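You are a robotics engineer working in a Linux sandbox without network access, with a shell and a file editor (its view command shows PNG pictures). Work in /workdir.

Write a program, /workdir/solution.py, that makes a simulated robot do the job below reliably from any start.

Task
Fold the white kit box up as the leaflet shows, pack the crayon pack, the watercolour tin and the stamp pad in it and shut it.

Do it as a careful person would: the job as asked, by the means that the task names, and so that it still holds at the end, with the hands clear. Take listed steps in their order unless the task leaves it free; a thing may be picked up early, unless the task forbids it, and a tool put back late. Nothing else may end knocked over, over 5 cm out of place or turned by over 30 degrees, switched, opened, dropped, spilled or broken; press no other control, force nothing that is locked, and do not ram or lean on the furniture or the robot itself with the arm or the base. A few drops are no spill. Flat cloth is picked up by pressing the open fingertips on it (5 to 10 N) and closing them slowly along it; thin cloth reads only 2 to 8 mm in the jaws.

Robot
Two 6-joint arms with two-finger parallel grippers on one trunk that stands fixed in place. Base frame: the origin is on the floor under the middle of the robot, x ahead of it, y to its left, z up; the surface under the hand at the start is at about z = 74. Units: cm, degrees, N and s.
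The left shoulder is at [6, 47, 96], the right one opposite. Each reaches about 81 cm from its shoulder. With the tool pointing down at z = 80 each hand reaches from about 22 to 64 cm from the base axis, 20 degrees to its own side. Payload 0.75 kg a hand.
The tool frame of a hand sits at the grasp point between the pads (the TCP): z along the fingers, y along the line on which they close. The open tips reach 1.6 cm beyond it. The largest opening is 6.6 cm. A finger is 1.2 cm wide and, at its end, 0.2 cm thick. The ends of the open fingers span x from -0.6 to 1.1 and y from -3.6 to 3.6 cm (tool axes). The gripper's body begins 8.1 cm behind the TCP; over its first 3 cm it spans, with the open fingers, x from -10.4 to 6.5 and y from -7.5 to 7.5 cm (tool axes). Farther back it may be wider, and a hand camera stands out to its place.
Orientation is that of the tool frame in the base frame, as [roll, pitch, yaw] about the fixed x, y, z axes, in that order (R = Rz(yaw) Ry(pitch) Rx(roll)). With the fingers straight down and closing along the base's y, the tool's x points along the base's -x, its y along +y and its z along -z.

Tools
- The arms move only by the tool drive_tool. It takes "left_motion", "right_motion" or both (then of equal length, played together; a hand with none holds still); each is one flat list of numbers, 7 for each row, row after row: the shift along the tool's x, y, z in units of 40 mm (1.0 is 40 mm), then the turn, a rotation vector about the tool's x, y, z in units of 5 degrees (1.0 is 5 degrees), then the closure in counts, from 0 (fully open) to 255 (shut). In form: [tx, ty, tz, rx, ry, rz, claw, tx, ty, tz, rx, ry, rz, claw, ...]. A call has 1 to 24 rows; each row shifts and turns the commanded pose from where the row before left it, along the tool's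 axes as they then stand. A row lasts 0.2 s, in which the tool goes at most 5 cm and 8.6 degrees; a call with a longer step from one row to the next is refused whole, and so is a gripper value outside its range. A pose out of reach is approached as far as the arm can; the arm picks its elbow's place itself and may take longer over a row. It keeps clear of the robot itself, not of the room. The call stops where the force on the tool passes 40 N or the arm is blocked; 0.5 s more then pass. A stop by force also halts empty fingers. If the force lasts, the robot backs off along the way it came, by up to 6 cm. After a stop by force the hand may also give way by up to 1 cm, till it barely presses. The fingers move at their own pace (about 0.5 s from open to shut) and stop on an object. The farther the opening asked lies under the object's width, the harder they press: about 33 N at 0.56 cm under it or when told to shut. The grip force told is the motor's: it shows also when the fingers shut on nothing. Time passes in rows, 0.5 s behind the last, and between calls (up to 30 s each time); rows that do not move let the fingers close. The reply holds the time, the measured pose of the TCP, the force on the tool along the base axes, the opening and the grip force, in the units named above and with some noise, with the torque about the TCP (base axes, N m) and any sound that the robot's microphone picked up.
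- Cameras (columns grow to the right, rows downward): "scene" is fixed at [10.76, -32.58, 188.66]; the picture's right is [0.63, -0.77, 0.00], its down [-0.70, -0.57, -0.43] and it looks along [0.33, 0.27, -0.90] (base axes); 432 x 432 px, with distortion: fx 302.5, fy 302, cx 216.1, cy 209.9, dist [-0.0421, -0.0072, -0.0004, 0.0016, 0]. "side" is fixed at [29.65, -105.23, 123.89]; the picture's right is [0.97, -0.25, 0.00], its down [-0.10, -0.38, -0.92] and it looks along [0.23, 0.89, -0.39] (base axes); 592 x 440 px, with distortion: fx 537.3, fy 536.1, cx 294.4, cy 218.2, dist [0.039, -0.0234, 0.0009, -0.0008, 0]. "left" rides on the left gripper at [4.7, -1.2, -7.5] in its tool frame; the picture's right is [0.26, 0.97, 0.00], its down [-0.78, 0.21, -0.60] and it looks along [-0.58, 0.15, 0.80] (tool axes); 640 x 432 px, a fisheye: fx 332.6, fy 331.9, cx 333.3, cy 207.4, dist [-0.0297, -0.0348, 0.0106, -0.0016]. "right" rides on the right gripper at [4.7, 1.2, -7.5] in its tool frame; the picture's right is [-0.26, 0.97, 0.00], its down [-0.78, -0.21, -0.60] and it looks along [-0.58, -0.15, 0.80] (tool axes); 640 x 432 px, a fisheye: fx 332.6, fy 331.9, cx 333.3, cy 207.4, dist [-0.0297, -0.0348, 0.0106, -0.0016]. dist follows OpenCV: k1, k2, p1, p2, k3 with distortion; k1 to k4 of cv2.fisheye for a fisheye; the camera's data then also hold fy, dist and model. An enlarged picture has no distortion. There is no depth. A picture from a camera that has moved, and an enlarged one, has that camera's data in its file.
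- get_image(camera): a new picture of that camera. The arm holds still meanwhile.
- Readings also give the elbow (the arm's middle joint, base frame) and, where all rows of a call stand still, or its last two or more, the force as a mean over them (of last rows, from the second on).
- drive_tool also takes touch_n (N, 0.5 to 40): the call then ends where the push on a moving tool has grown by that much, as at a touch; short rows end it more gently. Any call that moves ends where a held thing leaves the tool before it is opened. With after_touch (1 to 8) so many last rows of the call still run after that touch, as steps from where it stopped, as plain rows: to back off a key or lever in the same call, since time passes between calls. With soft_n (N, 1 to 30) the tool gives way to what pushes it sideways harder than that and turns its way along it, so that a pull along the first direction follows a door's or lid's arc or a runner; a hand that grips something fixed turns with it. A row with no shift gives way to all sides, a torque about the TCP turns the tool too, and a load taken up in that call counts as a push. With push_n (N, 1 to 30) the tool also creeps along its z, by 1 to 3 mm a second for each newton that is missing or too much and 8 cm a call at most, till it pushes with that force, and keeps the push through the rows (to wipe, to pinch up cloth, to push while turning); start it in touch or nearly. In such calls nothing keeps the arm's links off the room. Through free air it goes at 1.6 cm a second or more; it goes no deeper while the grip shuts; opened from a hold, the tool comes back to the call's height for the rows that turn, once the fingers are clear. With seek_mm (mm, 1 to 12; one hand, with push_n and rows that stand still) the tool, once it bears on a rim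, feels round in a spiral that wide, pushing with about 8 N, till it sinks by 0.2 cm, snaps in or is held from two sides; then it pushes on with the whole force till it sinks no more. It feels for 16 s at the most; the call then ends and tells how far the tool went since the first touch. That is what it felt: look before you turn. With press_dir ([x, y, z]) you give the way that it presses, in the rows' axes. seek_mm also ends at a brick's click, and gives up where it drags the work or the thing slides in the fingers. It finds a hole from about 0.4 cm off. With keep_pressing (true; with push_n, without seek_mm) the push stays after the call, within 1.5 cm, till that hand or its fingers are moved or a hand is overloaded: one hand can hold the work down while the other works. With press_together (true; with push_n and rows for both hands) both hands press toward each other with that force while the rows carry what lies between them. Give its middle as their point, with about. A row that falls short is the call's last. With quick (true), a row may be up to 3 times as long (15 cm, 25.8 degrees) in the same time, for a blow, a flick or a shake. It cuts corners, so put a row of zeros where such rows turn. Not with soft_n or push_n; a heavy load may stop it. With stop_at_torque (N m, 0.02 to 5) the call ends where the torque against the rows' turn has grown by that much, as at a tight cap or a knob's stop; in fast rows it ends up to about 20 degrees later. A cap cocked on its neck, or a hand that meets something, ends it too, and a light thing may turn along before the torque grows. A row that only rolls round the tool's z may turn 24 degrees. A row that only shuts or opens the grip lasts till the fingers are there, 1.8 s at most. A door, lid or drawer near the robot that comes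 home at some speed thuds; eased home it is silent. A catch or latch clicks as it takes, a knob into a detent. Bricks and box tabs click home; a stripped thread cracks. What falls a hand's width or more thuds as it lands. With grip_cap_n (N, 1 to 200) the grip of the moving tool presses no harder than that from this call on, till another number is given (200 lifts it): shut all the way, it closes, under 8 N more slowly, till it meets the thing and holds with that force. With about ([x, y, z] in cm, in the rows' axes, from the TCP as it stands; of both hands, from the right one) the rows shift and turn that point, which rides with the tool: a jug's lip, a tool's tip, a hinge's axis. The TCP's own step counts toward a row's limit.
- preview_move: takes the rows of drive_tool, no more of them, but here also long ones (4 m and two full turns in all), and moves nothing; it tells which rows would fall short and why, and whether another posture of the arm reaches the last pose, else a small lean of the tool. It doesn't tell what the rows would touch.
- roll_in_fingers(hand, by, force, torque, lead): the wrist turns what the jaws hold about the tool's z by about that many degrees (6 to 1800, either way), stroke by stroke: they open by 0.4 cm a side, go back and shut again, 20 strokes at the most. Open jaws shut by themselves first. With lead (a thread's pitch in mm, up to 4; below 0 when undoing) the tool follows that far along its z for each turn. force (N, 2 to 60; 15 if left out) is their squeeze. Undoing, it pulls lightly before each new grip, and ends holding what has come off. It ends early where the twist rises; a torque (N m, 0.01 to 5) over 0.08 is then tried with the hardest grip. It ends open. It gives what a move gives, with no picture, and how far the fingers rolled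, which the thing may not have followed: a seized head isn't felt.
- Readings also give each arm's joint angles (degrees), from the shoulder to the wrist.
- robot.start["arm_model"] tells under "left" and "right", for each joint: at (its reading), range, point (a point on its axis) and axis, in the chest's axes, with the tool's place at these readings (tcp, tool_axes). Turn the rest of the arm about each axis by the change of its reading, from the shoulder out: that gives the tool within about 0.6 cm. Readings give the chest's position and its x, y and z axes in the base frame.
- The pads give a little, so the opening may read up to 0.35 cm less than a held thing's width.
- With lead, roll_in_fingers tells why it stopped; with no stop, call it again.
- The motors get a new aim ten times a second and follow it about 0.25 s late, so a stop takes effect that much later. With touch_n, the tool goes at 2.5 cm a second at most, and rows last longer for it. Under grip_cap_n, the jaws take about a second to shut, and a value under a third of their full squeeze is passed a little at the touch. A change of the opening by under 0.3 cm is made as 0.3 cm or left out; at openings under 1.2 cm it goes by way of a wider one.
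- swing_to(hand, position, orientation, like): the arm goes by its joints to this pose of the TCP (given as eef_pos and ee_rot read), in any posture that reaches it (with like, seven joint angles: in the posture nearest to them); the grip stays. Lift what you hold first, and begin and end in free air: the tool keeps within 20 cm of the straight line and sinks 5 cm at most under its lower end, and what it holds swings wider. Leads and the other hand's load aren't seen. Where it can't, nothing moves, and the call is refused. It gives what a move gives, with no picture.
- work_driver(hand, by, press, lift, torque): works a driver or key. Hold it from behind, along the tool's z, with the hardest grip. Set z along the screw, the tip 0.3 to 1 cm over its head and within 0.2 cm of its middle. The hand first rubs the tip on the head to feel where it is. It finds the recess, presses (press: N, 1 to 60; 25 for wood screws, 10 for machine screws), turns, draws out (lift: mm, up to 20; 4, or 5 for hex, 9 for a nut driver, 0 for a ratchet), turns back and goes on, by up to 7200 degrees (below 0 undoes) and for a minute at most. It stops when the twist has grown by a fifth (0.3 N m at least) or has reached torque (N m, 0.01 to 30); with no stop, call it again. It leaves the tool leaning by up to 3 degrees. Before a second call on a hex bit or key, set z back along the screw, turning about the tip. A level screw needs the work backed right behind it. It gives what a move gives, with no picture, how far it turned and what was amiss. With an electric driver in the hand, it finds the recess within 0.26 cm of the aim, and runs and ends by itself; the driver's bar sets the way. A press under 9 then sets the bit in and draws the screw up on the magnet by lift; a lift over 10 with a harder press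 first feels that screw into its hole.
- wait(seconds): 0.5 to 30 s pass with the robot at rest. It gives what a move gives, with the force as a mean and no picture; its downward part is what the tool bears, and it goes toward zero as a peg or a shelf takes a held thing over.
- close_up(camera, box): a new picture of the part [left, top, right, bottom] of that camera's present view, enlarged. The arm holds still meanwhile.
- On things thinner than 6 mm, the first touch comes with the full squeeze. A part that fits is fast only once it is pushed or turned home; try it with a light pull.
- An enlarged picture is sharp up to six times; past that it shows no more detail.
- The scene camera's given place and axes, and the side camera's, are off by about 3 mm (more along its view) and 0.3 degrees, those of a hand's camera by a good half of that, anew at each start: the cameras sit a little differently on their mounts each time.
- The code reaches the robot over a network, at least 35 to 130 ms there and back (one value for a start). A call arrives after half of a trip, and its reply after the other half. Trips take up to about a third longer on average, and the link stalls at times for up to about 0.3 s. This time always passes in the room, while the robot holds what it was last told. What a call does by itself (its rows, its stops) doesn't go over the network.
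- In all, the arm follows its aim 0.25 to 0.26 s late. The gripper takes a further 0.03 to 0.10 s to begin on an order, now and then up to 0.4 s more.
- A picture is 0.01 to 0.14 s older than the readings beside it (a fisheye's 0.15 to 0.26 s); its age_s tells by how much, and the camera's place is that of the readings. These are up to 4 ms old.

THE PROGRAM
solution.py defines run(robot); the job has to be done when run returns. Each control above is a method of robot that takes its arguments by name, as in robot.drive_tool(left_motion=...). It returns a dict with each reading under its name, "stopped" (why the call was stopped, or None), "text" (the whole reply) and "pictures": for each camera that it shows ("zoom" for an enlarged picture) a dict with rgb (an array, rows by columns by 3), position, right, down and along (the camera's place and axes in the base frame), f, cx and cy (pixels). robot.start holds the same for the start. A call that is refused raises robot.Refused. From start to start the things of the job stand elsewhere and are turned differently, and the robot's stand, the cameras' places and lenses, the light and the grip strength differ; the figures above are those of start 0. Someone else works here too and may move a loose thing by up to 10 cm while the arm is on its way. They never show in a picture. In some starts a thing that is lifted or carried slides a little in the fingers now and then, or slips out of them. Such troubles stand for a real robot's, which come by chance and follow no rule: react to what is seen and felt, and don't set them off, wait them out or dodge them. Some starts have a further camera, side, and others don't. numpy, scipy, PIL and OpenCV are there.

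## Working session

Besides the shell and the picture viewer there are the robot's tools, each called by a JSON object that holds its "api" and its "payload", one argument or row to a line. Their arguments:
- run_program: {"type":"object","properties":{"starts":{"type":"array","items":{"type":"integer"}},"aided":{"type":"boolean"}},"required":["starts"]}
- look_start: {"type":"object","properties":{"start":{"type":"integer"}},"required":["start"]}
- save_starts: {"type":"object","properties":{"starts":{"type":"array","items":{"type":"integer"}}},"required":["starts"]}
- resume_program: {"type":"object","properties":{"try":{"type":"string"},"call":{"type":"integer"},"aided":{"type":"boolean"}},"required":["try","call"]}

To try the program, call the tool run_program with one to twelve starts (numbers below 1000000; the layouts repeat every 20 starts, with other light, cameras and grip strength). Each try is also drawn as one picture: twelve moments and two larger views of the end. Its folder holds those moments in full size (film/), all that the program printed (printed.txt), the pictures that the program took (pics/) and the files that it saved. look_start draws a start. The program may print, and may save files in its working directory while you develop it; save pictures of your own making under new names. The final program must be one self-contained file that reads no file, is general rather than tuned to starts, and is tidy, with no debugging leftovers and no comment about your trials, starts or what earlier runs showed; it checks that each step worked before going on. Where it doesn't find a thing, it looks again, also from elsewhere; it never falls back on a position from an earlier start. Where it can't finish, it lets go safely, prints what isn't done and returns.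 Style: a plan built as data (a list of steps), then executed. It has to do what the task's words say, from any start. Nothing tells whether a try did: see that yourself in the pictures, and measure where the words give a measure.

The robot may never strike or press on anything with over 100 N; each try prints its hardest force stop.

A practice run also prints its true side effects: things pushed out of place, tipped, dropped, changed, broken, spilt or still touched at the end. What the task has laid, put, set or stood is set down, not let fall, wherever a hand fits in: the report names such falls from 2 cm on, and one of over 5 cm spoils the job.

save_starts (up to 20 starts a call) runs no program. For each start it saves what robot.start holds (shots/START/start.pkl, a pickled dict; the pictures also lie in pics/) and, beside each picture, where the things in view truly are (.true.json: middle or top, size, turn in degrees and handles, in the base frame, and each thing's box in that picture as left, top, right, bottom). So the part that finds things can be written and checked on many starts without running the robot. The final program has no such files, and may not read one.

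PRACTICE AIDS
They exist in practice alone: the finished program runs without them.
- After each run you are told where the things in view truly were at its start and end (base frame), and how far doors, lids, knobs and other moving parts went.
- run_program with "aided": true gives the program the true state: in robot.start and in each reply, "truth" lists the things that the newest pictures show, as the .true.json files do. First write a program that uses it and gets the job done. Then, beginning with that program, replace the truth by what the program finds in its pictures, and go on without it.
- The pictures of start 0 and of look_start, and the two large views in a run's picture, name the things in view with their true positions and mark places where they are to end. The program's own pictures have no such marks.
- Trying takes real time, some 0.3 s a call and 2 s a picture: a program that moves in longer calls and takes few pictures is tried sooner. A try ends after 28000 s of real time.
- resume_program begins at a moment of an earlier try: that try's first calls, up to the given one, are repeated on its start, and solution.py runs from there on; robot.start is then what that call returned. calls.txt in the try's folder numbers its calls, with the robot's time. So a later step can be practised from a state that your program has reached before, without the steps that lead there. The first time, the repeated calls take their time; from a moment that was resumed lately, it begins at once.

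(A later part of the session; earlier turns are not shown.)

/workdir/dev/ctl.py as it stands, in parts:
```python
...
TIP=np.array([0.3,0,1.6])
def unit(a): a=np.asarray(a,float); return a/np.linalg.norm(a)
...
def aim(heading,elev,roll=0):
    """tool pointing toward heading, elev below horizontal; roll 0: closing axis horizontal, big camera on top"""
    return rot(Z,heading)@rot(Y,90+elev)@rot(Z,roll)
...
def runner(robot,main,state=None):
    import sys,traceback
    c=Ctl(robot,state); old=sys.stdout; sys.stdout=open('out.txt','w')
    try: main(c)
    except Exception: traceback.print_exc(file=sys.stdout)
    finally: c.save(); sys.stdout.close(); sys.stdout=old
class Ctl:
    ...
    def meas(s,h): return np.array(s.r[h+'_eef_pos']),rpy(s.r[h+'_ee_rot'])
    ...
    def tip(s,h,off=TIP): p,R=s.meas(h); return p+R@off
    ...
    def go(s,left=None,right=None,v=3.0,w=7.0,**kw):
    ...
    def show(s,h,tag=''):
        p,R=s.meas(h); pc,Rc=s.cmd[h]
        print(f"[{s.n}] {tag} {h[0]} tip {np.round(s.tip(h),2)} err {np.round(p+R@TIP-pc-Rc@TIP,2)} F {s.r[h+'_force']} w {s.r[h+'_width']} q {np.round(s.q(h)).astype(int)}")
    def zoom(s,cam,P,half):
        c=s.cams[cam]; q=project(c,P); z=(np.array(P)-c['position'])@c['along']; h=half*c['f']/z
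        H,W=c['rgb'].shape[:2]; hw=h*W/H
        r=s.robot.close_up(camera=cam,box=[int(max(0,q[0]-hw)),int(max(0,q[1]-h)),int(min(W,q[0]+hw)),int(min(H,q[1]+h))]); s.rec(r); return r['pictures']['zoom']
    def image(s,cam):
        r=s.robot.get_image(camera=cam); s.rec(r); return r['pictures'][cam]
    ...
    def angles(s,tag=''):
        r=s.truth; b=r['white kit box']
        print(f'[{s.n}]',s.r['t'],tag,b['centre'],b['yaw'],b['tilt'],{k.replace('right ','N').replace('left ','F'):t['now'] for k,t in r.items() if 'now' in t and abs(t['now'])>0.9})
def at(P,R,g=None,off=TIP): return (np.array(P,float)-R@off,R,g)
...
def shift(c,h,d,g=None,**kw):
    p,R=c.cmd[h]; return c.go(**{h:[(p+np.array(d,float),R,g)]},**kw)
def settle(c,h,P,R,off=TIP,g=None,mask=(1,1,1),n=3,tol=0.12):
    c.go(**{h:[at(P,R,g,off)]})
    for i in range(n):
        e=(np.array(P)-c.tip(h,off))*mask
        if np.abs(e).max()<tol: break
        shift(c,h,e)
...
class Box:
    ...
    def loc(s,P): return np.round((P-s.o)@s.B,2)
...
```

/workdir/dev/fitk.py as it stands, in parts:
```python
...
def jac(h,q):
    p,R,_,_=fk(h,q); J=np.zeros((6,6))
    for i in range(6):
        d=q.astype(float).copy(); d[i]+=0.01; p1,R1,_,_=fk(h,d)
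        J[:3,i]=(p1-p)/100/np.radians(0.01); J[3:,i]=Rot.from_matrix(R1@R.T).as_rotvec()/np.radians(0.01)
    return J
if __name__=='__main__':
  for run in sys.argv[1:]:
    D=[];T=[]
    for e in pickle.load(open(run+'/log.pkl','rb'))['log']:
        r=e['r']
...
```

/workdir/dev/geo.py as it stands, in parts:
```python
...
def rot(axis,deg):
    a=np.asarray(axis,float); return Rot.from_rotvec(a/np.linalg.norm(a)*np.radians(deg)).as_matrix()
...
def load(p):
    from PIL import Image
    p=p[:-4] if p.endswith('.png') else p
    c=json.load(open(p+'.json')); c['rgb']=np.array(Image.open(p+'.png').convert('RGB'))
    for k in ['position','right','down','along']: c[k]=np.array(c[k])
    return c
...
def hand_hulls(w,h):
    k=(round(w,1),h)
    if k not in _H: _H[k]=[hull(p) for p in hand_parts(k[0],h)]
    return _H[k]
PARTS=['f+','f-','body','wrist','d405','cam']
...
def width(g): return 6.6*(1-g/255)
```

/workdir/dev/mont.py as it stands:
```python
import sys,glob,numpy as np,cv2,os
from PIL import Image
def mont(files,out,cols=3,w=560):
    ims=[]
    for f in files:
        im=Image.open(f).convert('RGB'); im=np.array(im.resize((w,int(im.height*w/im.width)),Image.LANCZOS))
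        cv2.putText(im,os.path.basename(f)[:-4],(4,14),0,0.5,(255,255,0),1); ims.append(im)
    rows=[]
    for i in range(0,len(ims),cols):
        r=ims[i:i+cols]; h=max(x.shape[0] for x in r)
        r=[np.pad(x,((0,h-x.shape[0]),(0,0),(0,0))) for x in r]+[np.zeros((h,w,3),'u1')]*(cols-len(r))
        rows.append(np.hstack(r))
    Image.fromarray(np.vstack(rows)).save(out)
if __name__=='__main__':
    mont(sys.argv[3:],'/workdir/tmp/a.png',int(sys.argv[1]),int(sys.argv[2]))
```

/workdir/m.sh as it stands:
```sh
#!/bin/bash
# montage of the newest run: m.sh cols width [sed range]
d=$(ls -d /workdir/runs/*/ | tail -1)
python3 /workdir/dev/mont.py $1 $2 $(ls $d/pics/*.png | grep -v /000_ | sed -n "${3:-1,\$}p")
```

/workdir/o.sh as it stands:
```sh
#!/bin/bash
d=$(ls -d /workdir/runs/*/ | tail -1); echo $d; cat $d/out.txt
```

```bash
cd /workdir && python3 - <<'EOF'
import sys; sys.path.insert(0,'dev')
from ctl import *
o=pickle.load(open('runs/028_start4/prev.pkl','rb'))
T={}
for g,hd,el,roll,z,t in o:
    m=re.search(r'row 2: .*?short by ([\d.]+) cm',t); r1='row 1' in t
    T[g,hd,el,roll,z]=(16+float(m.group(1)) if m else 16)*(-1 if r1 else 1)
for g in(0,140):
  for z in(73,76):
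    print('g',g,'z',z,' cols: el30 roll -60 -90 -120 | el45 | el60')
    for hd in(-95,-110,-125,-140): print('  ',hd,' | '.join(' '.join('%5.1f'%T[g,hd,el,r,z] for r in(-60,-90,-120)) for el in(30,45,60)))
# model: hull distance to platform at the boundary
def dist(P):
    d=np.stack([np.maximum(P[:,0]-18,0),np.maximum(np.maximum(P[:,2]-83.3,81.3-P[:,2]),0)],1); return np.linalg.norm(d,axis=1).min()
import collections
C=collections.defaultdict(list)
for (g,hd,el,roll,z),x in T.items():
    if x<=16.05: continue
    R=aim(hd,el,roll); p=np.array([x,9,z])-R@np.array([0.3,width(g)/2,1.6])
    ds=[dist(S@R.T+p) for E,S in hand_hulls(width(g),'left')]
    C[PARTS[int(np.argmin(ds))]].append(round(min(ds),1))
for k in C: print(k,C[k])
EOF
```

```text
g 0 z 73  cols: el30 roll -60 -90 -120 | el45 | el60
   -95  24.3  23.0  19.9 |  24.5  23.2  20.4 |  24.7  23.1  20.6
   -110  23.1  20.9  18.5 |  23.8  21.9  18.8 |  24.7  22.5  19.2
   -125  22.5  19.9  17.2 |  23.4  20.8  17.9 |  24.6  22.1  18.2
   -140  16.0  20.6  18.0 |  23.0  21.7  19.1 |  16.0  22.8  19.6
g 0 z 76  cols: el30 roll -60 -90 -120 | el45 | el60
   -95  24.4  19.5  20.4 |  24.2  19.5  20.6 |  23.2  19.6  20.6
   -110  22.5  19.3  18.6 |  23.1  19.8  18.9 |  24.1  20.5  19.3
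   -125  22.5  20.1  17.5 |  23.2  20.8  17.7 |  24.4  21.5  18.2
   -140  16.0  20.7  18.0 |  23.1  21.7  19.1 |  16.0  22.5  19.8
g 140 z 73  cols: el30 roll -60 -90 -120 | el45 | el60
   -95  23.4  22.8  21.1 |  23.5  23.1  21.1 |  23.7  23.2  21.1
   -110  21.1  20.8  19.3 |  21.4  21.4  20.1 |  22.4  22.2  20.8
   -125  19.6  18.5  17.5 |  20.4  19.6  18.9 |  21.7  20.9  20.4
   -140  16.0  18.6  17.2 |  19.6  19.3  17.7 |  16.0  20.4  19.6
g 140 z 76  cols: el30 roll -60 -90 -120 | el45 | el60
   -95  23.4  23.0  20.6 |  23.5  19.8  20.7 |  22.8  19.8  20.9
   -110  21.1  20.8  18.6 |  21.4  19.2  18.9 |  22.1  19.8  19.3
   -125  20.0  18.9  17.6 |  20.5  19.3  17.9 |  21.7  20.1  18.2
   -140  16.0  19.3  18.0 |  20.1  19.7  18.5 |  16.0  20.3  18.9
cam [np.float64(0.0), np.float64(0.0), np.float64(0.0), np.float64(0.0), np.float64(0.0), np.float64(0.0), np.float64(0.0), np.float64(0.0), np.float64(0.0), np.float64(0.0), np.float64(0.0), np.float64(0.0), np.float64(0.0), np.float64(0.0), np.float64(0.0), np.float64(0.4), np.float64(0.0), np.float64(0.0), np.float64(0.0), np.float64(0.0), np.float64(0.2), np.float64(0.0), np.float64(0.0), np.float64(0.0), np.float64(0.0), np.float64(0.0), np.float64(0.0), np.float64(0.0), np.float64(0.0), np.float64(0.0), np.float64(0.0), np.float64(0.2), np.float64(0.0), np.float64(0.0), np.float64(0.0), np.float64(0.0), np.float64(0.0), np.float64(0.0), np.float64(0.0), np.float64(0.0), np.float64(0.4), np.float64(0.0)]
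f- [np.float64(0.0), np.float64(0.0), np.float64(0.0), np.float64(0.0), np.float64(0.0), np.float64(0.0), np.float64(0.0), np.float64(0.0), np.float64(0.0), np.float64(0.0), np.float64(0.0), np.float64(0.0), np.float64(0.0), np.float64(0.0), np.float64(0.0), np.float64(0.0), np.float64(0.0), np.float64(0.0), np.float64(0.1), np.float64(0.0), np.float64(0.0), np.float64(0.0), np.float64(0.0), np.float64(0.0), np.float64(0.0), np.float64(0.0), np.float64(0.0), np.float64(0.0), np.float64(0.5), np.float64(0.0), np.float64(0.8), np.float64(0.0), np.float64(0.1), np.float64(0.0), np.float64(0.2), np.float64(0.0), np.float64(0.0), np.float64(0.0), np.float64(0.0), np.float64(0.0), np.float64(0.0), np.float64(0.0), np.float64(0.0), np.float64(0.0), np.float64(0.0), np.float64(0.0), np.float64(0.0), np.float64(0.0), np.float64(0.0), np.float64(0.0), np.float64(0.4), np.float64(0.0), np.float64(0.0), np.float64(0.1), np.float64(0.0), np.float64(0.0), np.float64(0.0), np.float64(0.0), np.float64(0.0), np.float64(1.0), np.float64(0.6), np.float64(0.7), np.float64(0.0), np.float64(0.0), np.float64(0.1), np.float64(0.0), np.float64(0.2), np.float64(0.0), np.float64(0.0), np.float64(0.0)]
f+ [np.float64(0.5), np.float64(0.0), np.float64(0.0), np.float64(0.0), np.float64(0.0), np.float64(0.5), np.float64(0.0), np.float64(0.0), np.float64(0.0), np.float64(0.0), np.float64(0.0), np.float64(0.0), np.float64(0.0), np.float64(0.0), np.float64(0.0), np.float64(0.0), np.float64(0.0), np.float64(0.0)]
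body [np.float64(0.1), np.float64(0.3), np.float64(0.0), np.float64(0.0), np.float64(0.0), np.float64(0.1)]
```

```bash
cd /workdir
cat >> dev/ctl.py <<'EOF'
def press(c,tg,lag=1.6):
    """tg: hand -> (point on surface, R, off). Press so that the command lies `lag` under the tip."""
    c.go(**{h:[at(P+Z*2,R,None,o),at(P-Z*0.6,R,None,o)] for h,(P,R,o) in tg.items()},v=1.5)
    for i in range(3):
        d={h:lag-(c.meas(h)[0]-c.cmd[h][0])[2] for h in tg}
        if max(abs(x) for x in d.values())<0.2: break
        c.go(**{h:[(c.cmd[h][0]-Z*d[h],c.cmd[h][1])] for h in tg})
def both(c,tg,n=None,**kw):
    """move hands along straight lines in the same number of rows"""
    n=n or max(int(np.ceil(max(np.linalg.norm(t[0]-c.cmd[h][0])/kw.get('v',3),np.degrees(Rot.from_matrix(c.cmd[h][1].T@t[1]).magnitude())/7))) for h,t in tg.items())
    way={}
    for h,t in tg.items():
        p,R=c.cmd[h]; rv=Rot.from_matrix(R.T@t[1]).as_rotvec()
        way[h]=[(p+(t[0]-p)*i/n,R@Rot.from_rotvec(rv*i/n).as_matrix(),t[2] if len(t)>2 else None) for i in range(1,n+1)]
    kw['v']=4.9; return c.go(**way,w=8.5,**kw)
class Pose(Box):
    def __init__(s,x,y,th): s.th=th; s.B=rot(Z,th); s.o=np.array([x,y,74.0])
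def panels(c):
    for k,t in c.truth.items():
        if 'centre' in t and ('now' in t or k=='white kit box'): print('    ',k,t['centre'],t.get('now'),t.get('axis',t.get('tilt')))
EOF
cat > solution.py <<'EOF'
import sys; sys.path.insert(0,'/workdir/dev')
from ctl import *
def run(robot): runner(robot,main)
def drag(c,G):
    W=Box(c); RL=aim(-40,75); RR=aim(40,80); a=(0,9,0.3); b=(0,-20,0.3)
    both(c,{'left':at(W(0,9,8),RL,255),'right':at(W(0,-20,8),RR,255)})
    press(c,{'left':(W(*a),RL,TIP),'right':(W(*b),RR,TIP)})
    c.show('left'); c.show('right'); c.image('scene'); W=Box(c)
    tg={}
    for h in('left','right'):
        t=c.tip(h); l=W.loc(t); d=G(*l)-t; d[2]=0; e=c.cmd[h][0]-c.meas(h)[0]; e[2]=0
        tg[h]=(c.cmd[h][0]-e+d+unit(d)*0.8,c.cmd[h][1])
    both(c,tg,v=1.5); c.show('left'); c.show('right')
    both(c,{h:(c.meas(h)[0]+Z*6,c.cmd[h][1]) for h in tg}); c.image('scene'); c.angles('dragged')
def main(c):
    drag(c,Pose(37.4,-4,20)); W=Box(c)
    c.go(right=[at([30,-30,92],aim(60,70),0)])
    RL=aim(-110,45,-120); off=np.array([0.3,3.3,1.6])
    def sh(t=''): print(c.n,t,np.round(c.tip('left',off),1),c.r['left_force'],c.r['left_width'])
    E=W(-12.1,13.7,0); print('ear',E)
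    c.go(left=[at([28,20,92],RL,0,off),at(E+[0,3,5],RL,0,off)]); sh()
    settle(c,'left',E+[0,2.2,-1.3],RL,off); sh()
    c.image('left')
    shift(c,'left',[0,-4.0,0],v=0.7); sh()
    c.image('left'); c.angles()
    p,R=c.cmd['left']; t=p+R@off
    way=[]
    for f in np.linspace(0,1,7)[1:]:
        g=255*f; way.append(at(t+Z*4.5*f,rot(W.d(1,0,0),10*f)@RL,g,np.array([0.3,width(g)/2,1.6])))
    c.go(left=way,grip_cap_n=15); sh('pinched')
    c.image('left'); c.zoom('side',W(-8,0,3),14); c.angles()
    c.go(left=[at(t+[9,0,9],rot(W.d(1,0,0),25)@RL,255)],v=1.5); sh('carried')
    c.image('left'); c.image('scene'); c.zoom('side',W(-2,0,3),16); c.angles(); panels(c)
EOF
python3 - <<'EOF'
import sys; sys.path.insert(0,'/workdir/dev')
from ctl import *
RL=aim(-110,45,-120); print(RL.round(2)); print((rot(rot(Z,20)@X,25)@RL).round(2))
EOF
python3 dev/dry.py 0
```

```text
[[-0.93 -0.26 -0.24]
 [-0.04  0.75 -0.66]
 [ 0.35 -0.61 -0.71]]
[[-0.87 -0.32 -0.36]
 [-0.2   0.92 -0.34]
 [ 0.44 -0.22 -0.87]]
dry ok
```

```bash
cd /workdir && sed -i 's/rot(W.d(1,0,0),10\*f)/rot(W.d(1,0,0),-10*f)/; s/rot(W.d(1,0,0),25)/rot(W.d(1,0,0),-25)/' solution.py && python3 dev/dry.py 0
```

```text
dry ok
```

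{"api": "run_program", "payload": {
  "starts": [0],
  "aided": true
}}

```text
start 0: the program ran to its end; ended at 27 s after 23 calls; force stops 4, the hardest at 55 N; side effects: none; picture: runs/029_start0/film.png
truly, at the start (base frame, cm): white kit box middle [45.8, -2.5, 74.1], turned -174.0 degrees; crayon pack middle [33.3, 37.1, 75.4], turned -103.0 degrees; white kit box inside top [45.8, -2.6, 74.3], turned -174.0 degrees; watercolour tin middle [42.1, 34.5, 75.4], turned -108.0 degrees; stamp pad middle [50.9, 32.0, 75.5], turned -102.0 degrees; white kit box right side middle [33.8, -3.7, 74.1], turned to 0.0 degrees (shut 90.0, open 0.0); white kit box right front ear middle [32.7, 7.1, 74.1], turned to -0.0 degrees (shut 90.0, open 0.0); white kit box right back ear middle [34.8, -14.4, 74.1], turned to 0.0 degrees (shut 90.0, open 0.0); white kit box front wall middle [44.7, 8.3, 74.1], turned to -0.0 degrees (shut 90.0, open 0.0); white kit box wall top middle [44.4, 11.3, 74.1], turned to -0.0 degrees (shut 90.0, open 0.0); white kit box inner wall middle [44.1, 14.2, 74.1], turned to -0.0 degrees (shut 90.0, open 0.0); white kit box back wall middle [46.8, -13.2, 74.1], turned to -0.0 degrees (shut 90.0, open 0.0); goods board middle [42.1, 34.5, 74.3], turned -106.0 degrees; white kit box right lid wing middle [36.9, -24.9, 74.1], turned to 0.0 degrees (shut 90.0, open 0.0); white kit box left side middle [57.8, -1.3, 74.1], turned to 0.0 degrees (shut 90.0, open 0.0); white kit box left front ear middle [56.7, 9.4, 74.1], turned to -0.0 degrees (shut 90.0, open 0.0)
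truly, at the end (base frame, cm): white kit box middle [39.6, -4.2, 74.2], turned -164.0 degrees; crayon pack middle [33.3, 37.1, 75.4], turned -103.0 degrees; white kit box inside top [39.7, -4.4, 74.3], turned -164.0 degrees; watercolour tin middle [42.1, 34.5, 75.4], turned -108.0 degrees; stamp pad middle [50.9, 32.0, 75.5], turned -102.0 degrees; white kit box wall top middle [35.9, 9.0, 74.2], turned to 0.0 degrees (shut 90.0, open 0.0); white kit box front wall middle [36.7, 6.2, 74.2], turned to -0.0 degrees (shut 90.0, open 0.0); white kit box inner wall middle [35.1, 11.9, 74.2], turned to 0.0 degrees (shut 90.0, open 0.0); white kit box right front ear middle [25.1, 2.8, 74.2], turned to -0.0 degrees (shut 90.0, open 0.0); white kit box left front ear middle [48.3, 9.4, 74.2], turned to 0.1 degrees (shut 90.0, open 0.0); white kit box right side middle [28.0, -7.5, 74.2], turned to 0.0 degrees (shut 90.0, open 0.0); white kit box right lid wing middle [34.9, -27.9, 74.2], turned to 0.1 degrees (shut 90.0, open 0.0); white kit box left side middle [51.3, -0.9, 74.2], turned to 0.0 degrees (shut 90.0, open 0.0); white kit box right back ear middle [31.0, -17.9, 74.2], turned to 0.0 degrees (shut 90.0, open 0.0); white kit box lid middle [45.4, -24.6, 74.1], turned to 0.0 degrees (shut 90.0, open 0.0); white kit box back wall middle [42.6, -14.7, 74.2], turned to -0.0 degrees (shut 90.0, open 0.0)
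truly, parts that move: white kit box right side turns from 90 (shut) to 0 (open) degrees: 0 at the start, 0 to 0 on the way, 0 at the end; white kit box right front ear turns from 90 (shut) to 0 (open) degrees: -0 at the start, -0 to 0.1 on the way, -0 at the end; white kit box right back ear turns from 90 (shut) to 0 (open) degrees: 0 at the start, 0 to 0 on the way, 0 at the end; white kit box front wall turns from 90 (shut) to 0 (open) degrees: -0 at the start, -0 to -0 on the way, -0 at the end; white kit box wall top turns from 90 (shut) to 0 (open) degrees: -0 at the start, -0 to -0 on the way, 0 at the end; white kit box inner wall turns from 90 (shut) to 0 (open) degrees: -0 at the start, -0 to -0 on the way, 0 at the end; white kit box back wall turns from 90 (shut) to 0 (open) degrees: -0 at the start, -0.1 to -0 on the way, -0 at the end; white kit box right lid wing turns from 90 (shut) to 0 (open) degrees: 0 at the start, 0 to 0.1 on the way, 0.1 at the end
```

```bash
cd /workdir && ./o.sh && ./m.sh 3 500 2,16
```

```text
/workdir/runs/029_start0/
[3]  l tip [45.35  6.36 74.54] err [ 0.49 -0.09  1.53] F [-8.4, 8.5, 19.0] w 0.0 q [47 47 76 -3 41  9]
[3]  r tip [ 48.19 -21.91  74.39] err [0.3  0.48 1.56] F [-5.5, -5.9, 16.9] w 0.0 q [ 30  38  94   4  37 -13]
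[5]  l tip [36.45  4.6  74.6 ] err [2.57 0.17 1.6 ] F [11.8, -0.9, 14.7] w 0.0 q [ 57  40  91 -10  33  25]
[5]  r tip [ 45.04 -21.99  74.4 ] err [1.55 0.28 1.57] F [9.8, -1.8, 14.6] w 0.0 q [ 32  34 104   4  30 -11]
[7] 9.2 dragged [39.6, -3.1, 74.2] -167.0 0 {}
ear [24.72829277  7.52696213 74.        ]
9  [24.8 10.8 79.1] [-4.6, 5.0, 1.9] 6.57
  STOP stopped in row 3 (left hand): the force on the tool passed its limit at 48 N (the readings are from after the stop); the commanded pose is now the measured one
  STOP stopped in row 1 (left hand): the force on the tool passed its limit at 55 N (the readings are from after the stop); the commanded pose is now the measured one
  STOP stopped in row 1 (left hand): the force on the tool passed its limit at 49 N (the readings are from after the stop); the commanded pose is now the measured one
  STOP stopped in row 1 (left hand): the force on the tool passed its limit at 48 N (the readings are from after the stop); the commanded pose is now the measured one
13  [24.9 10.  74.6] [0.6, 1.0, 0.4] 6.57
15  [25.1  6.2 74.9] [-4.3, 7.1, 3.9] 6.57
[16] 21.5  [39.6, -4.0, 74.2] -165.0 0 {}
17 pinched [24.2  8.2 76. ] [4.3, -4.1, -5.6] 0.97
[19] 24.6  [39.6, -4.2, 74.2] -164.0 0 {}
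20 carried [33.5  7.8 80.6] [-5.8, 3.5, 3.2] 0.0
[23] 26.8  [39.6, -4.2, 74.2] -164.0 0 {}
     white kit box [39.6, -4.2, 74.2] None 0
     right side [28.0, -7.5, 74.2] 0.0 [-0.27, 0.96, 0.0]
     right front ear [25.1, 2.8, 74.2] -0.0 [0.96, 0.27, 0.0]
     right back ear [31.0, -17.9, 74.2] 0.0 [-0.96, -0.27, 0.0]
     front wall [36.7, 6.2, 74.2] -0.0 [0.96, 0.27, 0.0]
     wall top [35.9, 9.0, 74.2] 0.0 [0.96, 0.27, 0.0]
     inner wall [35.1, 11.9, 74.2] 0.0 [0.96, 0.27, 0.0]
     back wall [42.6, -14.7, 74.2] -0.0 [-0.96, -0.27, 0.0]
     right lid wing [34.9, -27.9, 74.2] 0.1 [-0.27, 0.96, 0.0]
     left side [51.3, -0.9, 74.2] 0.0 [0.27, -0.96, 0.0]
     left front ear [48.3, 9.4, 74.2] 0.1 [0.96, 0.27, 0.0]
     lid [45.4, -24.6, 74.1] 0.0 [-0.96, -0.27, 0.0]
     left lid wing [55.1, -21.5, 74.2] 0.1 [0.23, -0.97, 0.0]
     lid flap [48.1, -34.0, 74.2] 0.1 [-0.96, -0.27, 0.0]
     left back ear [53.7, -10.8, 74.2] 0.0 [-0.97, -0.23, 0.0]
```

View /workdir/tmp/a.png

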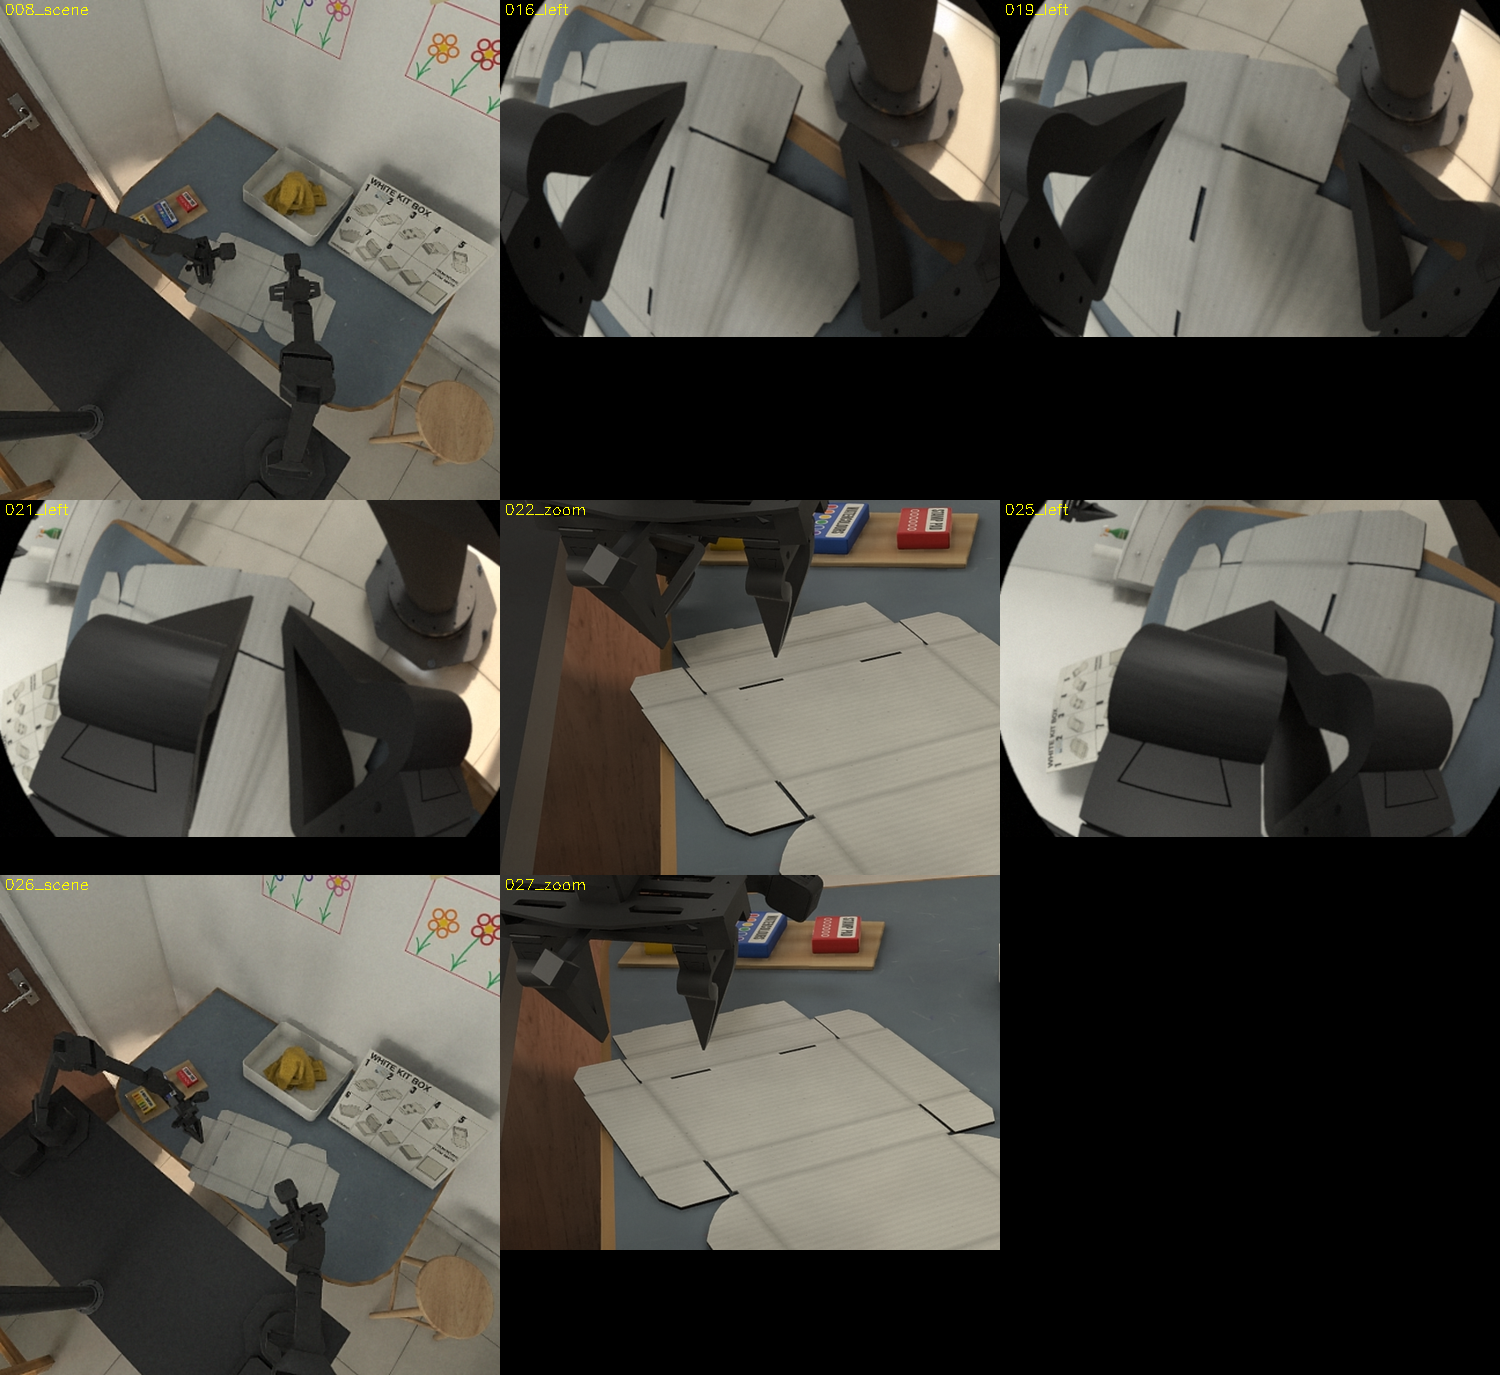

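```bash
cd /workdir && python3 - <<'EOF'
s=open('solution.py').read()
a=s.index("    tg={}"); b=s.index("def main")
s=s[:a]+"""    goal={h:G(*W.loc(c.tip(h))) for h in('left','right')}
    for i in range(5):
        d={h:(goal[h]-c.tip(h))*[1,1,0] for h in goal}
        if max(np.linalg.norm(x) for x in d.values())<0.25: break
        both(c,{h:(c.cmd[h][0]+d[h],c.cmd[h][1]) for h in goal},v=1.5)
    c.show('left'); c.show('right')
    both(c,{h:(c.meas(h)[0]+Z*6,c.cmd[h][1]) for h in goal}); c.image('scene'); c.angles('dragged')
"""+s[b:]
s=s.replace("'right':(W(*b),RR,TIP)})","'right':(W(*b),RR,TIP)},lag=1.25)")
s=s.replace("    settle(c,'left',E+[0,2.2,-1.3],RL,off); sh()","    settle(c,'left',E+[0,2.2,1.5],RL,off,mask=(1,1,0)); sh()\n    if not shift(c,'left',[0,0,72.7-c.tip('left',off)[2]],v=0.5,touch_n=8): return\n    sh()")
s=s.replace("c.go(left=way,grip_cap_n=15)","c.go(left=way+way[-1:]*2,grip_cap_n=15)")
open('solution.py','w').write(s)
EOF
python3 dev/dry.py 0
```

```text
dry ok
```

{"api": "run_program", "payload": {
  "starts": [0],
  "aided": true
}}

```text
start 0: the program ran to its end; ended at 20 s after 13 calls; force stops 0; side effects: kit box inner is still touched; picture: runs/030_start0/film.png
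truly, at the start (base frame, cm): white kit box middle [45.8, -2.5, 74.1], turned -174.0 degrees; crayon pack middle [33.3, 37.1, 75.4], turned -103.0 degrees; white kit box inside top [45.8, -2.6, 74.3], turned -174.0 degrees; watercolour tin middle [42.1, 34.5, 75.4], turned -108.0 degrees; stamp pad middle [50.9, 32.0, 75.5], turned -102.0 degrees; white kit box right side middle [33.8, -3.7, 74.1], turned to 0.0 degrees (shut 90.0, open 0.0); white kit box right front ear middle [32.7, 7.1, 74.1], turned to -0.0 degrees (shut 90.0, open 0.0); white kit box right back ear middle [34.8, -14.4, 74.1], turned to 0.0 degrees (shut 90.0, open 0.0); white kit box front wall middle [44.7, 8.3, 74.1], turned to -0.0 degrees (shut 90.0, open 0.0); white kit box wall top middle [44.4, 11.3, 74.1], turned to -0.0 degrees (shut 90.0, open 0.0); white kit box inner wall middle [44.1, 14.2, 74.1], turned to -0.0 degrees (shut 90.0, open 0.0); white kit box back wall middle [46.8, -13.2, 74.1], turned to -0.0 degrees (shut 90.0, open 0.0); goods board middle [42.1, 34.5, 74.3], turned -106.0 degrees; white kit box right lid wing middle [36.9, -24.9, 74.1], turned to 0.0 degrees (shut 90.0, open 0.0); white kit box left side middle [57.8, -1.3, 74.1], turned to 0.0 degrees (shut 90.0, open 0.0); white kit box left front ear middle [56.7, 9.4, 74.1], turned to -0.0 degrees (shut 90.0, open 0.0)
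truly, at the end (base frame, cm): white kit box middle [38.5, -3.4, 74.2], turned -166.0 degrees; crayon pack middle [33.3, 37.1, 75.4], turned -103.0 degrees; white kit box inside top [38.5, -3.6, 74.3], turned -166.0 degrees; watercolour tin middle [42.1, 34.5, 75.4], turned -108.0 degrees; stamp pad middle [50.9, 32.0, 75.5], turned -102.0 degrees; white kit box right front ear middle [24.1, 4.0, 74.2], turned to 0.1 degrees (shut 90.0, open 0.0); white kit box wall top middle [35.0, 10.0, 74.2], turned to -0.0 degrees (shut 90.0, open 0.0); white kit box inner wall middle [34.3, 12.8, 74.2], turned to -0.0 degrees (shut 90.0, open 0.0); white kit box front wall middle [35.8, 7.1, 74.2], turned to 0.0 degrees (shut 90.0, open 0.0); white kit box right side middle [26.8, -6.4, 74.2], turned to 0.0 degrees (shut 90.0, open 0.0); white kit box right lid wing middle [33.2, -26.9, 74.2], turned to 0.1 degrees (shut 90.0, open 0.0); white kit box right back ear middle [29.5, -16.8, 74.2], turned to -0.0 degrees (shut 90.0, open 0.0); white kit box left front ear middle [47.5, 10.0, 74.2], turned to 0.1 degrees (shut 90.0, open 0.0); white kit box lid middle [43.7, -23.9, 74.2], turned to 0.0 degrees (shut 90.0, open 0.0); white kit box lid flap middle [46.2, -33.4, 74.2], turned to 0.0 degrees (shut 90.0, open 0.0); white kit box left side middle [50.2, -0.4, 74.2], turned to 0.0 degrees (shut 90.0, open 0.0)
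truly, parts that move: white kit box right side turns from 90 (shut) to 0 (open) degrees: 0 at the start, 0 to 0 on the way, 0 at the end; white kit box right front ear turns from 90 (shut) to 0 (open) degrees: -0 at the start, -0 to 0.1 on the way, 0.1 at the end; white kit box right back ear turns from 90 (shut) to 0 (open) degrees: 0 at the start, 0 to 0 on the way, -0 at the end; white kit box front wall turns from 90 (shut) to 0 (open) degrees: -0 at the start, -0 to -0 on the way, 0 at the end; white kit box wall top turns from 90 (shut) to 0 (open) degrees: -0 at the start, -0 to -0 on the way, -0 at the end; white kit box inner wall turns from 90 (shut) to 0 (open) degrees: -0 at the start, -0 to -0 on the way, -0 at the end; white kit box back wall turns from 90 (shut) to 0 (open) degrees: -0 at the start, -0.1 to -0 on the way, -0 at the end; white kit box right lid wing turns from 90 (shut) to 0 (open) degrees: 0 at the start, 0 to 0.1 on the way, 0.1 at the end
```

```bash
cd /workdir && ./o.sh && ./m.sh 4 380 3,16
```

```text
/workdir/runs/030_start0/
[3]  l tip [45.31  6.34 74.59] err [ 0.45 -0.11  1.23] F [-5.0, 6.2, 13.6] w 0.0 q [47 47 76 -3 41  9]
[3]  r tip [ 48.12 -21.9   74.39] err [0.22 0.49 1.23] F [-3.4, -2.5, 12.4] w 0.0 q [ 30  38  95   4  36 -13]
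[6]  l tip [34.54  4.42 74.58] err [2.11 0.   1.23] F [10.2, -4.2, 12.9] w 0.0 q [ 59  39  94 -11  32  28]
[6]  r tip [ 44.37 -22.26  74.42] err [1.37 0.36 1.26] F [10.1, 0.8, 11.4] w 0.0 q [ 32  33 105   4  30 -11]
[8] 10.2 dragged [38.5, -3.4, 74.2] -166.0 0 {}
ear [23.44509174  6.96579651 74.        ]
10  [23.4 10.4 79.2] [-4.5, 5.3, 3.1] 6.57
12  [23.4  9.1 75.6] [-3.2, 6.1, 2.9] 6.57
  STOP stopped in row 6 (left hand): the force on the tool changed by as much as was asked; the commanded pose now lies on the row's line, as far along as the tool gotTraceback (most recent call last):
  File "/workdir/dev/mont.py", line 15, in <module>
    mont(sys.argv[3:],'/workdir/tmp/a.png',int(sys.argv[1]),int(sys.argv[2]))
    ~~~~^^^^^^^^^^^^^^^^^^^^^^^^^^^^^^^^^^^^^^^^^^^^^^^^^^^^^^^^^^^^^^^^^^^^^
  File "/workdir/dev/mont.py", line 13, in mont
    Image.fromarray(np.vstack(rows)).save(out)
                    ~~~~~~~~~^^^^^^
    return _nx.concatenate(arrs, 0, dtype=dtype, casting=casting)
           ~~~~~~~~~~~~~~~^^^^^^^^^^^^^^^^^^^^^^^^^^^^^^^^^^^^^^^
ValueError: need at least one array to concatenate
```

View /workdir/tmp/a.png

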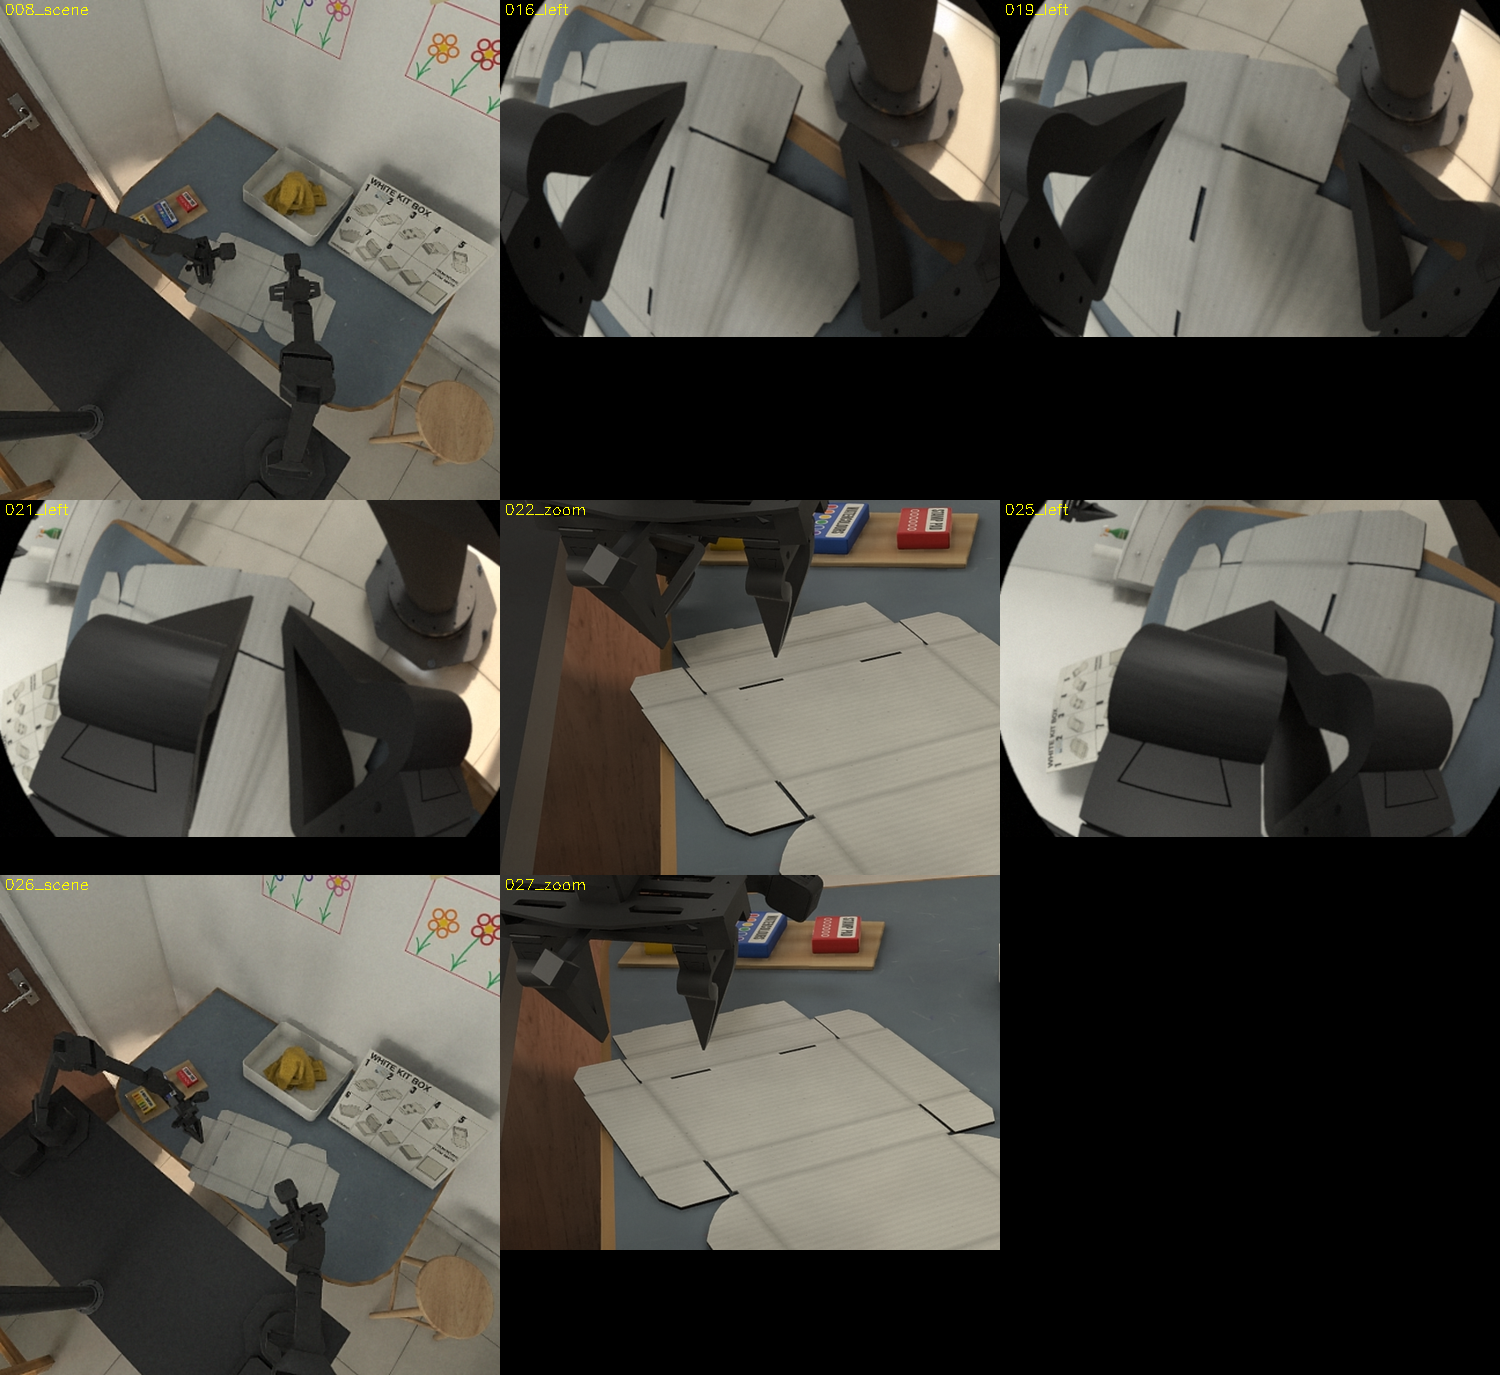

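```bash
cd /workdir && sed -i '3i rm -f /workdir/tmp/a.png' m.sh && python3 - <<'EOF'
s=open('solution.py').read()
a=s.index("    goal={h"); b=s.index("def main")
s=s[:a]+"""    for i in range(6):
        d={h:(G(*W.loc(c.tip(h)))-c.tip(h))*[1,1,0] for h in('left','right')}
        if max(np.linalg.norm(x) for x in d.values())<0.4: break
        both(c,{h:(c.cmd[h][0]+d[h],c.cmd[h][1]) for h in d},v=1.5); c.image('scene'); W=Box(c); c.angles()
        print('   ',[(W.loc(c.tip(h)),c.r[h+'_force']) for h in d])
    both(c,{h:(c.meas(h)[0]-Z*0.5,c.cmd[h][1]) for h in d})
    both(c,{h:(c.cmd[h][0]+Z*7,c.cmd[h][1]) for h in d}); c.image('scene'); c.angles('dragged')
"""+s[b:]
open('solution.py','w').write(s)
EOF
python3 dev/dry.py 0
```

```text
  File "/workdir/solution.py", line 17, in main
  File "/workdir/solution.py", line 12, in drag
    if q1 is None or (q1<LO).any() or (q1>HI).any() or np.abs(q1-q).max()>45: raise RuntimeError(f'path {h} {np.round(p1,1)} {np.round(q)} -> {q1}')
RuntimeError: path left [  9.1 -16.4  74.7] [ 90.  67.  39. -13.  65.  55.] -> [ 90.83476818  73.54943805  25.47797542 -12.19771059  71.76016546  53.72956483]
```

{"api": "run_program", "payload": {
  "starts": [0],
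  "aided": true
}}

```text
start 0: the program ran to its end; ended at 24 s after 22 calls; force stops 0; side effects: kit box inner is still touched; picture: runs/031_start0/film.png
truly, at the start (base frame, cm): white kit box middle [45.8, -2.5, 74.1], turned -174.0 degrees; crayon pack middle [33.3, 37.1, 75.4], turned -103.0 degrees; white kit box inside top [45.8, -2.6, 74.3], turned -174.0 degrees; watercolour tin middle [42.1, 34.5, 75.4], turned -108.0 degrees; stamp pad middle [50.9, 32.0, 75.5], turned -102.0 degrees; white kit box right side middle [33.8, -3.7, 74.1], turned to 0.0 degrees (shut 90.0, open 0.0); white kit box right front ear middle [32.7, 7.1, 74.1], turned to -0.0 degrees (shut 90.0, open 0.0); white kit box right back ear middle [34.8, -14.4, 74.1], turned to 0.0 degrees (shut 90.0, open 0.0); white kit box front wall middle [44.7, 8.3, 74.1], turned to -0.0 degrees (shut 90.0, open 0.0); white kit box wall top middle [44.4, 11.3, 74.1], turned to -0.0 degrees (shut 90.0, open 0.0); white kit box inner wall middle [44.1, 14.2, 74.1], turned to -0.0 degrees (shut 90.0, open 0.0); white kit box back wall middle [46.8, -13.2, 74.1], turned to -0.0 degrees (shut 90.0, open 0.0); goods board middle [42.1, 34.5, 74.3], turned -106.0 degrees; white kit box right lid wing middle [36.9, -24.9, 74.1], turned to 0.0 degrees (shut 90.0, open 0.0); white kit box left side middle [57.8, -1.3, 74.1], turned to 0.0 degrees (shut 90.0, open 0.0); white kit box left front ear middle [56.7, 9.4, 74.1], turned to -0.0 degrees (shut 90.0, open 0.0)
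truly, at the end (base frame, cm): white kit box middle [37.3, -3.6, 76.2], turned -161.0 degrees; crayon pack middle [33.3, 37.1, 75.4], turned -103.0 degrees; white kit box inside top [37.3, -3.8, 76.4], turned -161.0 degrees; watercolour tin middle [42.1, 34.5, 75.4], turned -108.0 degrees; stamp pad middle [50.9, 32.0, 75.5], turned -102.0 degrees; white kit box right front ear middle [22.6, 2.7, 73.9], turned to 0.1 degrees (shut 90.0, open 0.0); white kit box wall top middle [32.9, 9.5, 75.6], turned to -0.0 degrees (shut 90.0, open 0.0); white kit box inner wall middle [32.0, 12.3, 75.4], turned to 0.0 degrees (shut 90.0, open 0.0); white kit box front wall middle [33.8, 6.7, 75.7], turned to -0.7 degrees (shut 90.0, open 0.0); white kit box right side middle [26.0, -7.5, 74.4], turned to 1.5 degrees (shut 90.0, open 0.0); white kit box right lid wing middle [34.0, -27.4, 74.8], turned to 0.1 degrees (shut 90.0, open 0.0); white kit box right back ear middle [29.5, -17.7, 74.8], turned to 0.0 degrees (shut 90.0, open 0.0); white kit box lid middle [44.2, -23.6, 76.6], turned to -0.8 degrees (shut 90.0, open 0.0); white kit box left front ear middle [45.1, 10.5, 77.7], turned to 0.0 degrees (shut 90.0, open 0.0); white kit box lid flap middle [47.4, -32.9, 76.6], turned to 0.0 degrees (shut 90.0, open 0.0); white kit box back wall middle [40.8, -13.8, 76.6], turned to -2.0 degrees (shut 90.0, open 0.0)
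truly, parts that move: white kit box right side turns from 90 (shut) to 0 (open) degrees: 0 at the start, 0 to 1.5 on the way, 1.5 at the end; white kit box right front ear turns from 90 (shut) to 0 (open) degrees: -0 at the start, -0 to 0.1 on the way, 0.1 at the end; white kit box right back ear turns from 90 (shut) to 0 (open) degrees: 0 at the start, 0 to 0 on the way, 0 at the end; white kit box front wall turns from 90 (shut) to 0 (open) degrees: -0 at the start, -0.7 to -0 on the way, -0.7 at the end; white kit box wall top turns from 90 (shut) to 0 (open) degrees: -0 at the start, -0 to -0 on the way, -0 at the end; white kit box inner wall turns from 90 (shut) to 0 (open) degrees: -0 at the start, -0 to -0 on the way, 0 at the end; white kit box back wall turns from 90 (shut) to 0 (open) degrees: -0 at the start, -2 to -0 on the way, -2 at the end; white kit box right lid wing turns from 90 (shut) to 0 (open) degrees: 0 at the start, 0 to 0.1 on the way, 0.1 at the end
```

```bash
cd /workdir && ./o.sh; ls runs/031_start0/pics | grep png | tr '\n' ' '
```

```text
/workdir/runs/031_start0/
[3]  l tip [45.29  6.36 74.59] err [ 0.43 -0.09  1.23] F [-5.2, 6.3, 13.3] w 0.0 q [47 47 76 -3 41  9]
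[3]  r tip [ 48.11 -21.91  74.39] err [0.22 0.48 1.21] F [-4.2, -3.1, 12.6] w 0.0 q [ 30  38  94   4  37 -13]
[6] 8.1  [40.4, -3.4, 74.2] -167.0 0 {}
    [(array([-1.99,  8.84,  0.58]), [11.3, -3.4, 13.3]), (array([  0.45, -19.47,   0.43]), [9.7, 1.5, 12.2])]
[8] 9.3  [38.2, -3.7, 74.2] -163.0 0 {}
    [(array([-3.28,  8.68,  0.6 ]), [10.8, -0.6, 13.3]), (array([  0.43, -19.47,   0.41]), [7.3, -0.8, 12.9])]
[10] 10.2  [37.8, -3.8, 74.2] -161.0 0 {}
    [(array([-3.88,  8.58,  0.56]), [9.2, -0.2, 12.7]), (array([  0.13, -19.45,   0.4 ]), [-2.5, -3.7, 13.9])]
[12] 11.0  [37.7, -3.8, 74.2] -161.0 0 {}
    [(array([-4.42,  8.45,  0.58]), [11.2, -1.0, 11.9]), (array([  0.21, -19.45,   0.41]), [3.1, -3.0, 14.4])]
[14] 11.9  [37.5, -3.8, 74.2] -161.0 0 {}
    [(array([-4.76,  8.35,  0.57]), [6.8, 6.6, 12.9]), (array([  0.39, -19.48,   0.41]), [0.7, -1.1, 13.9])]
[17] 13.9 dragged [37.5, -3.5, 74.2] -161.0 0 {}
ear [21.59894152  5.51422982 74.        ]
19  [21.6  8.9 79.2] [-3.9, 4.9, 2.0] 6.57
21  [21.6  7.7 75.6] [-3.1, 6.2, 2.9] 6.57
  STOP stopped in row 6 (left hand): the force on the tool changed by as much as was asked; the commanded pose now lies on the row's line, as far along as the tool got
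000_left.png 000_right.png 000_scene.png 000_side.png 005_scene.png 007_scene.png 009_scene.png 011_scene.png 013_scene.png 015_scene.png 018_scene.png 
```

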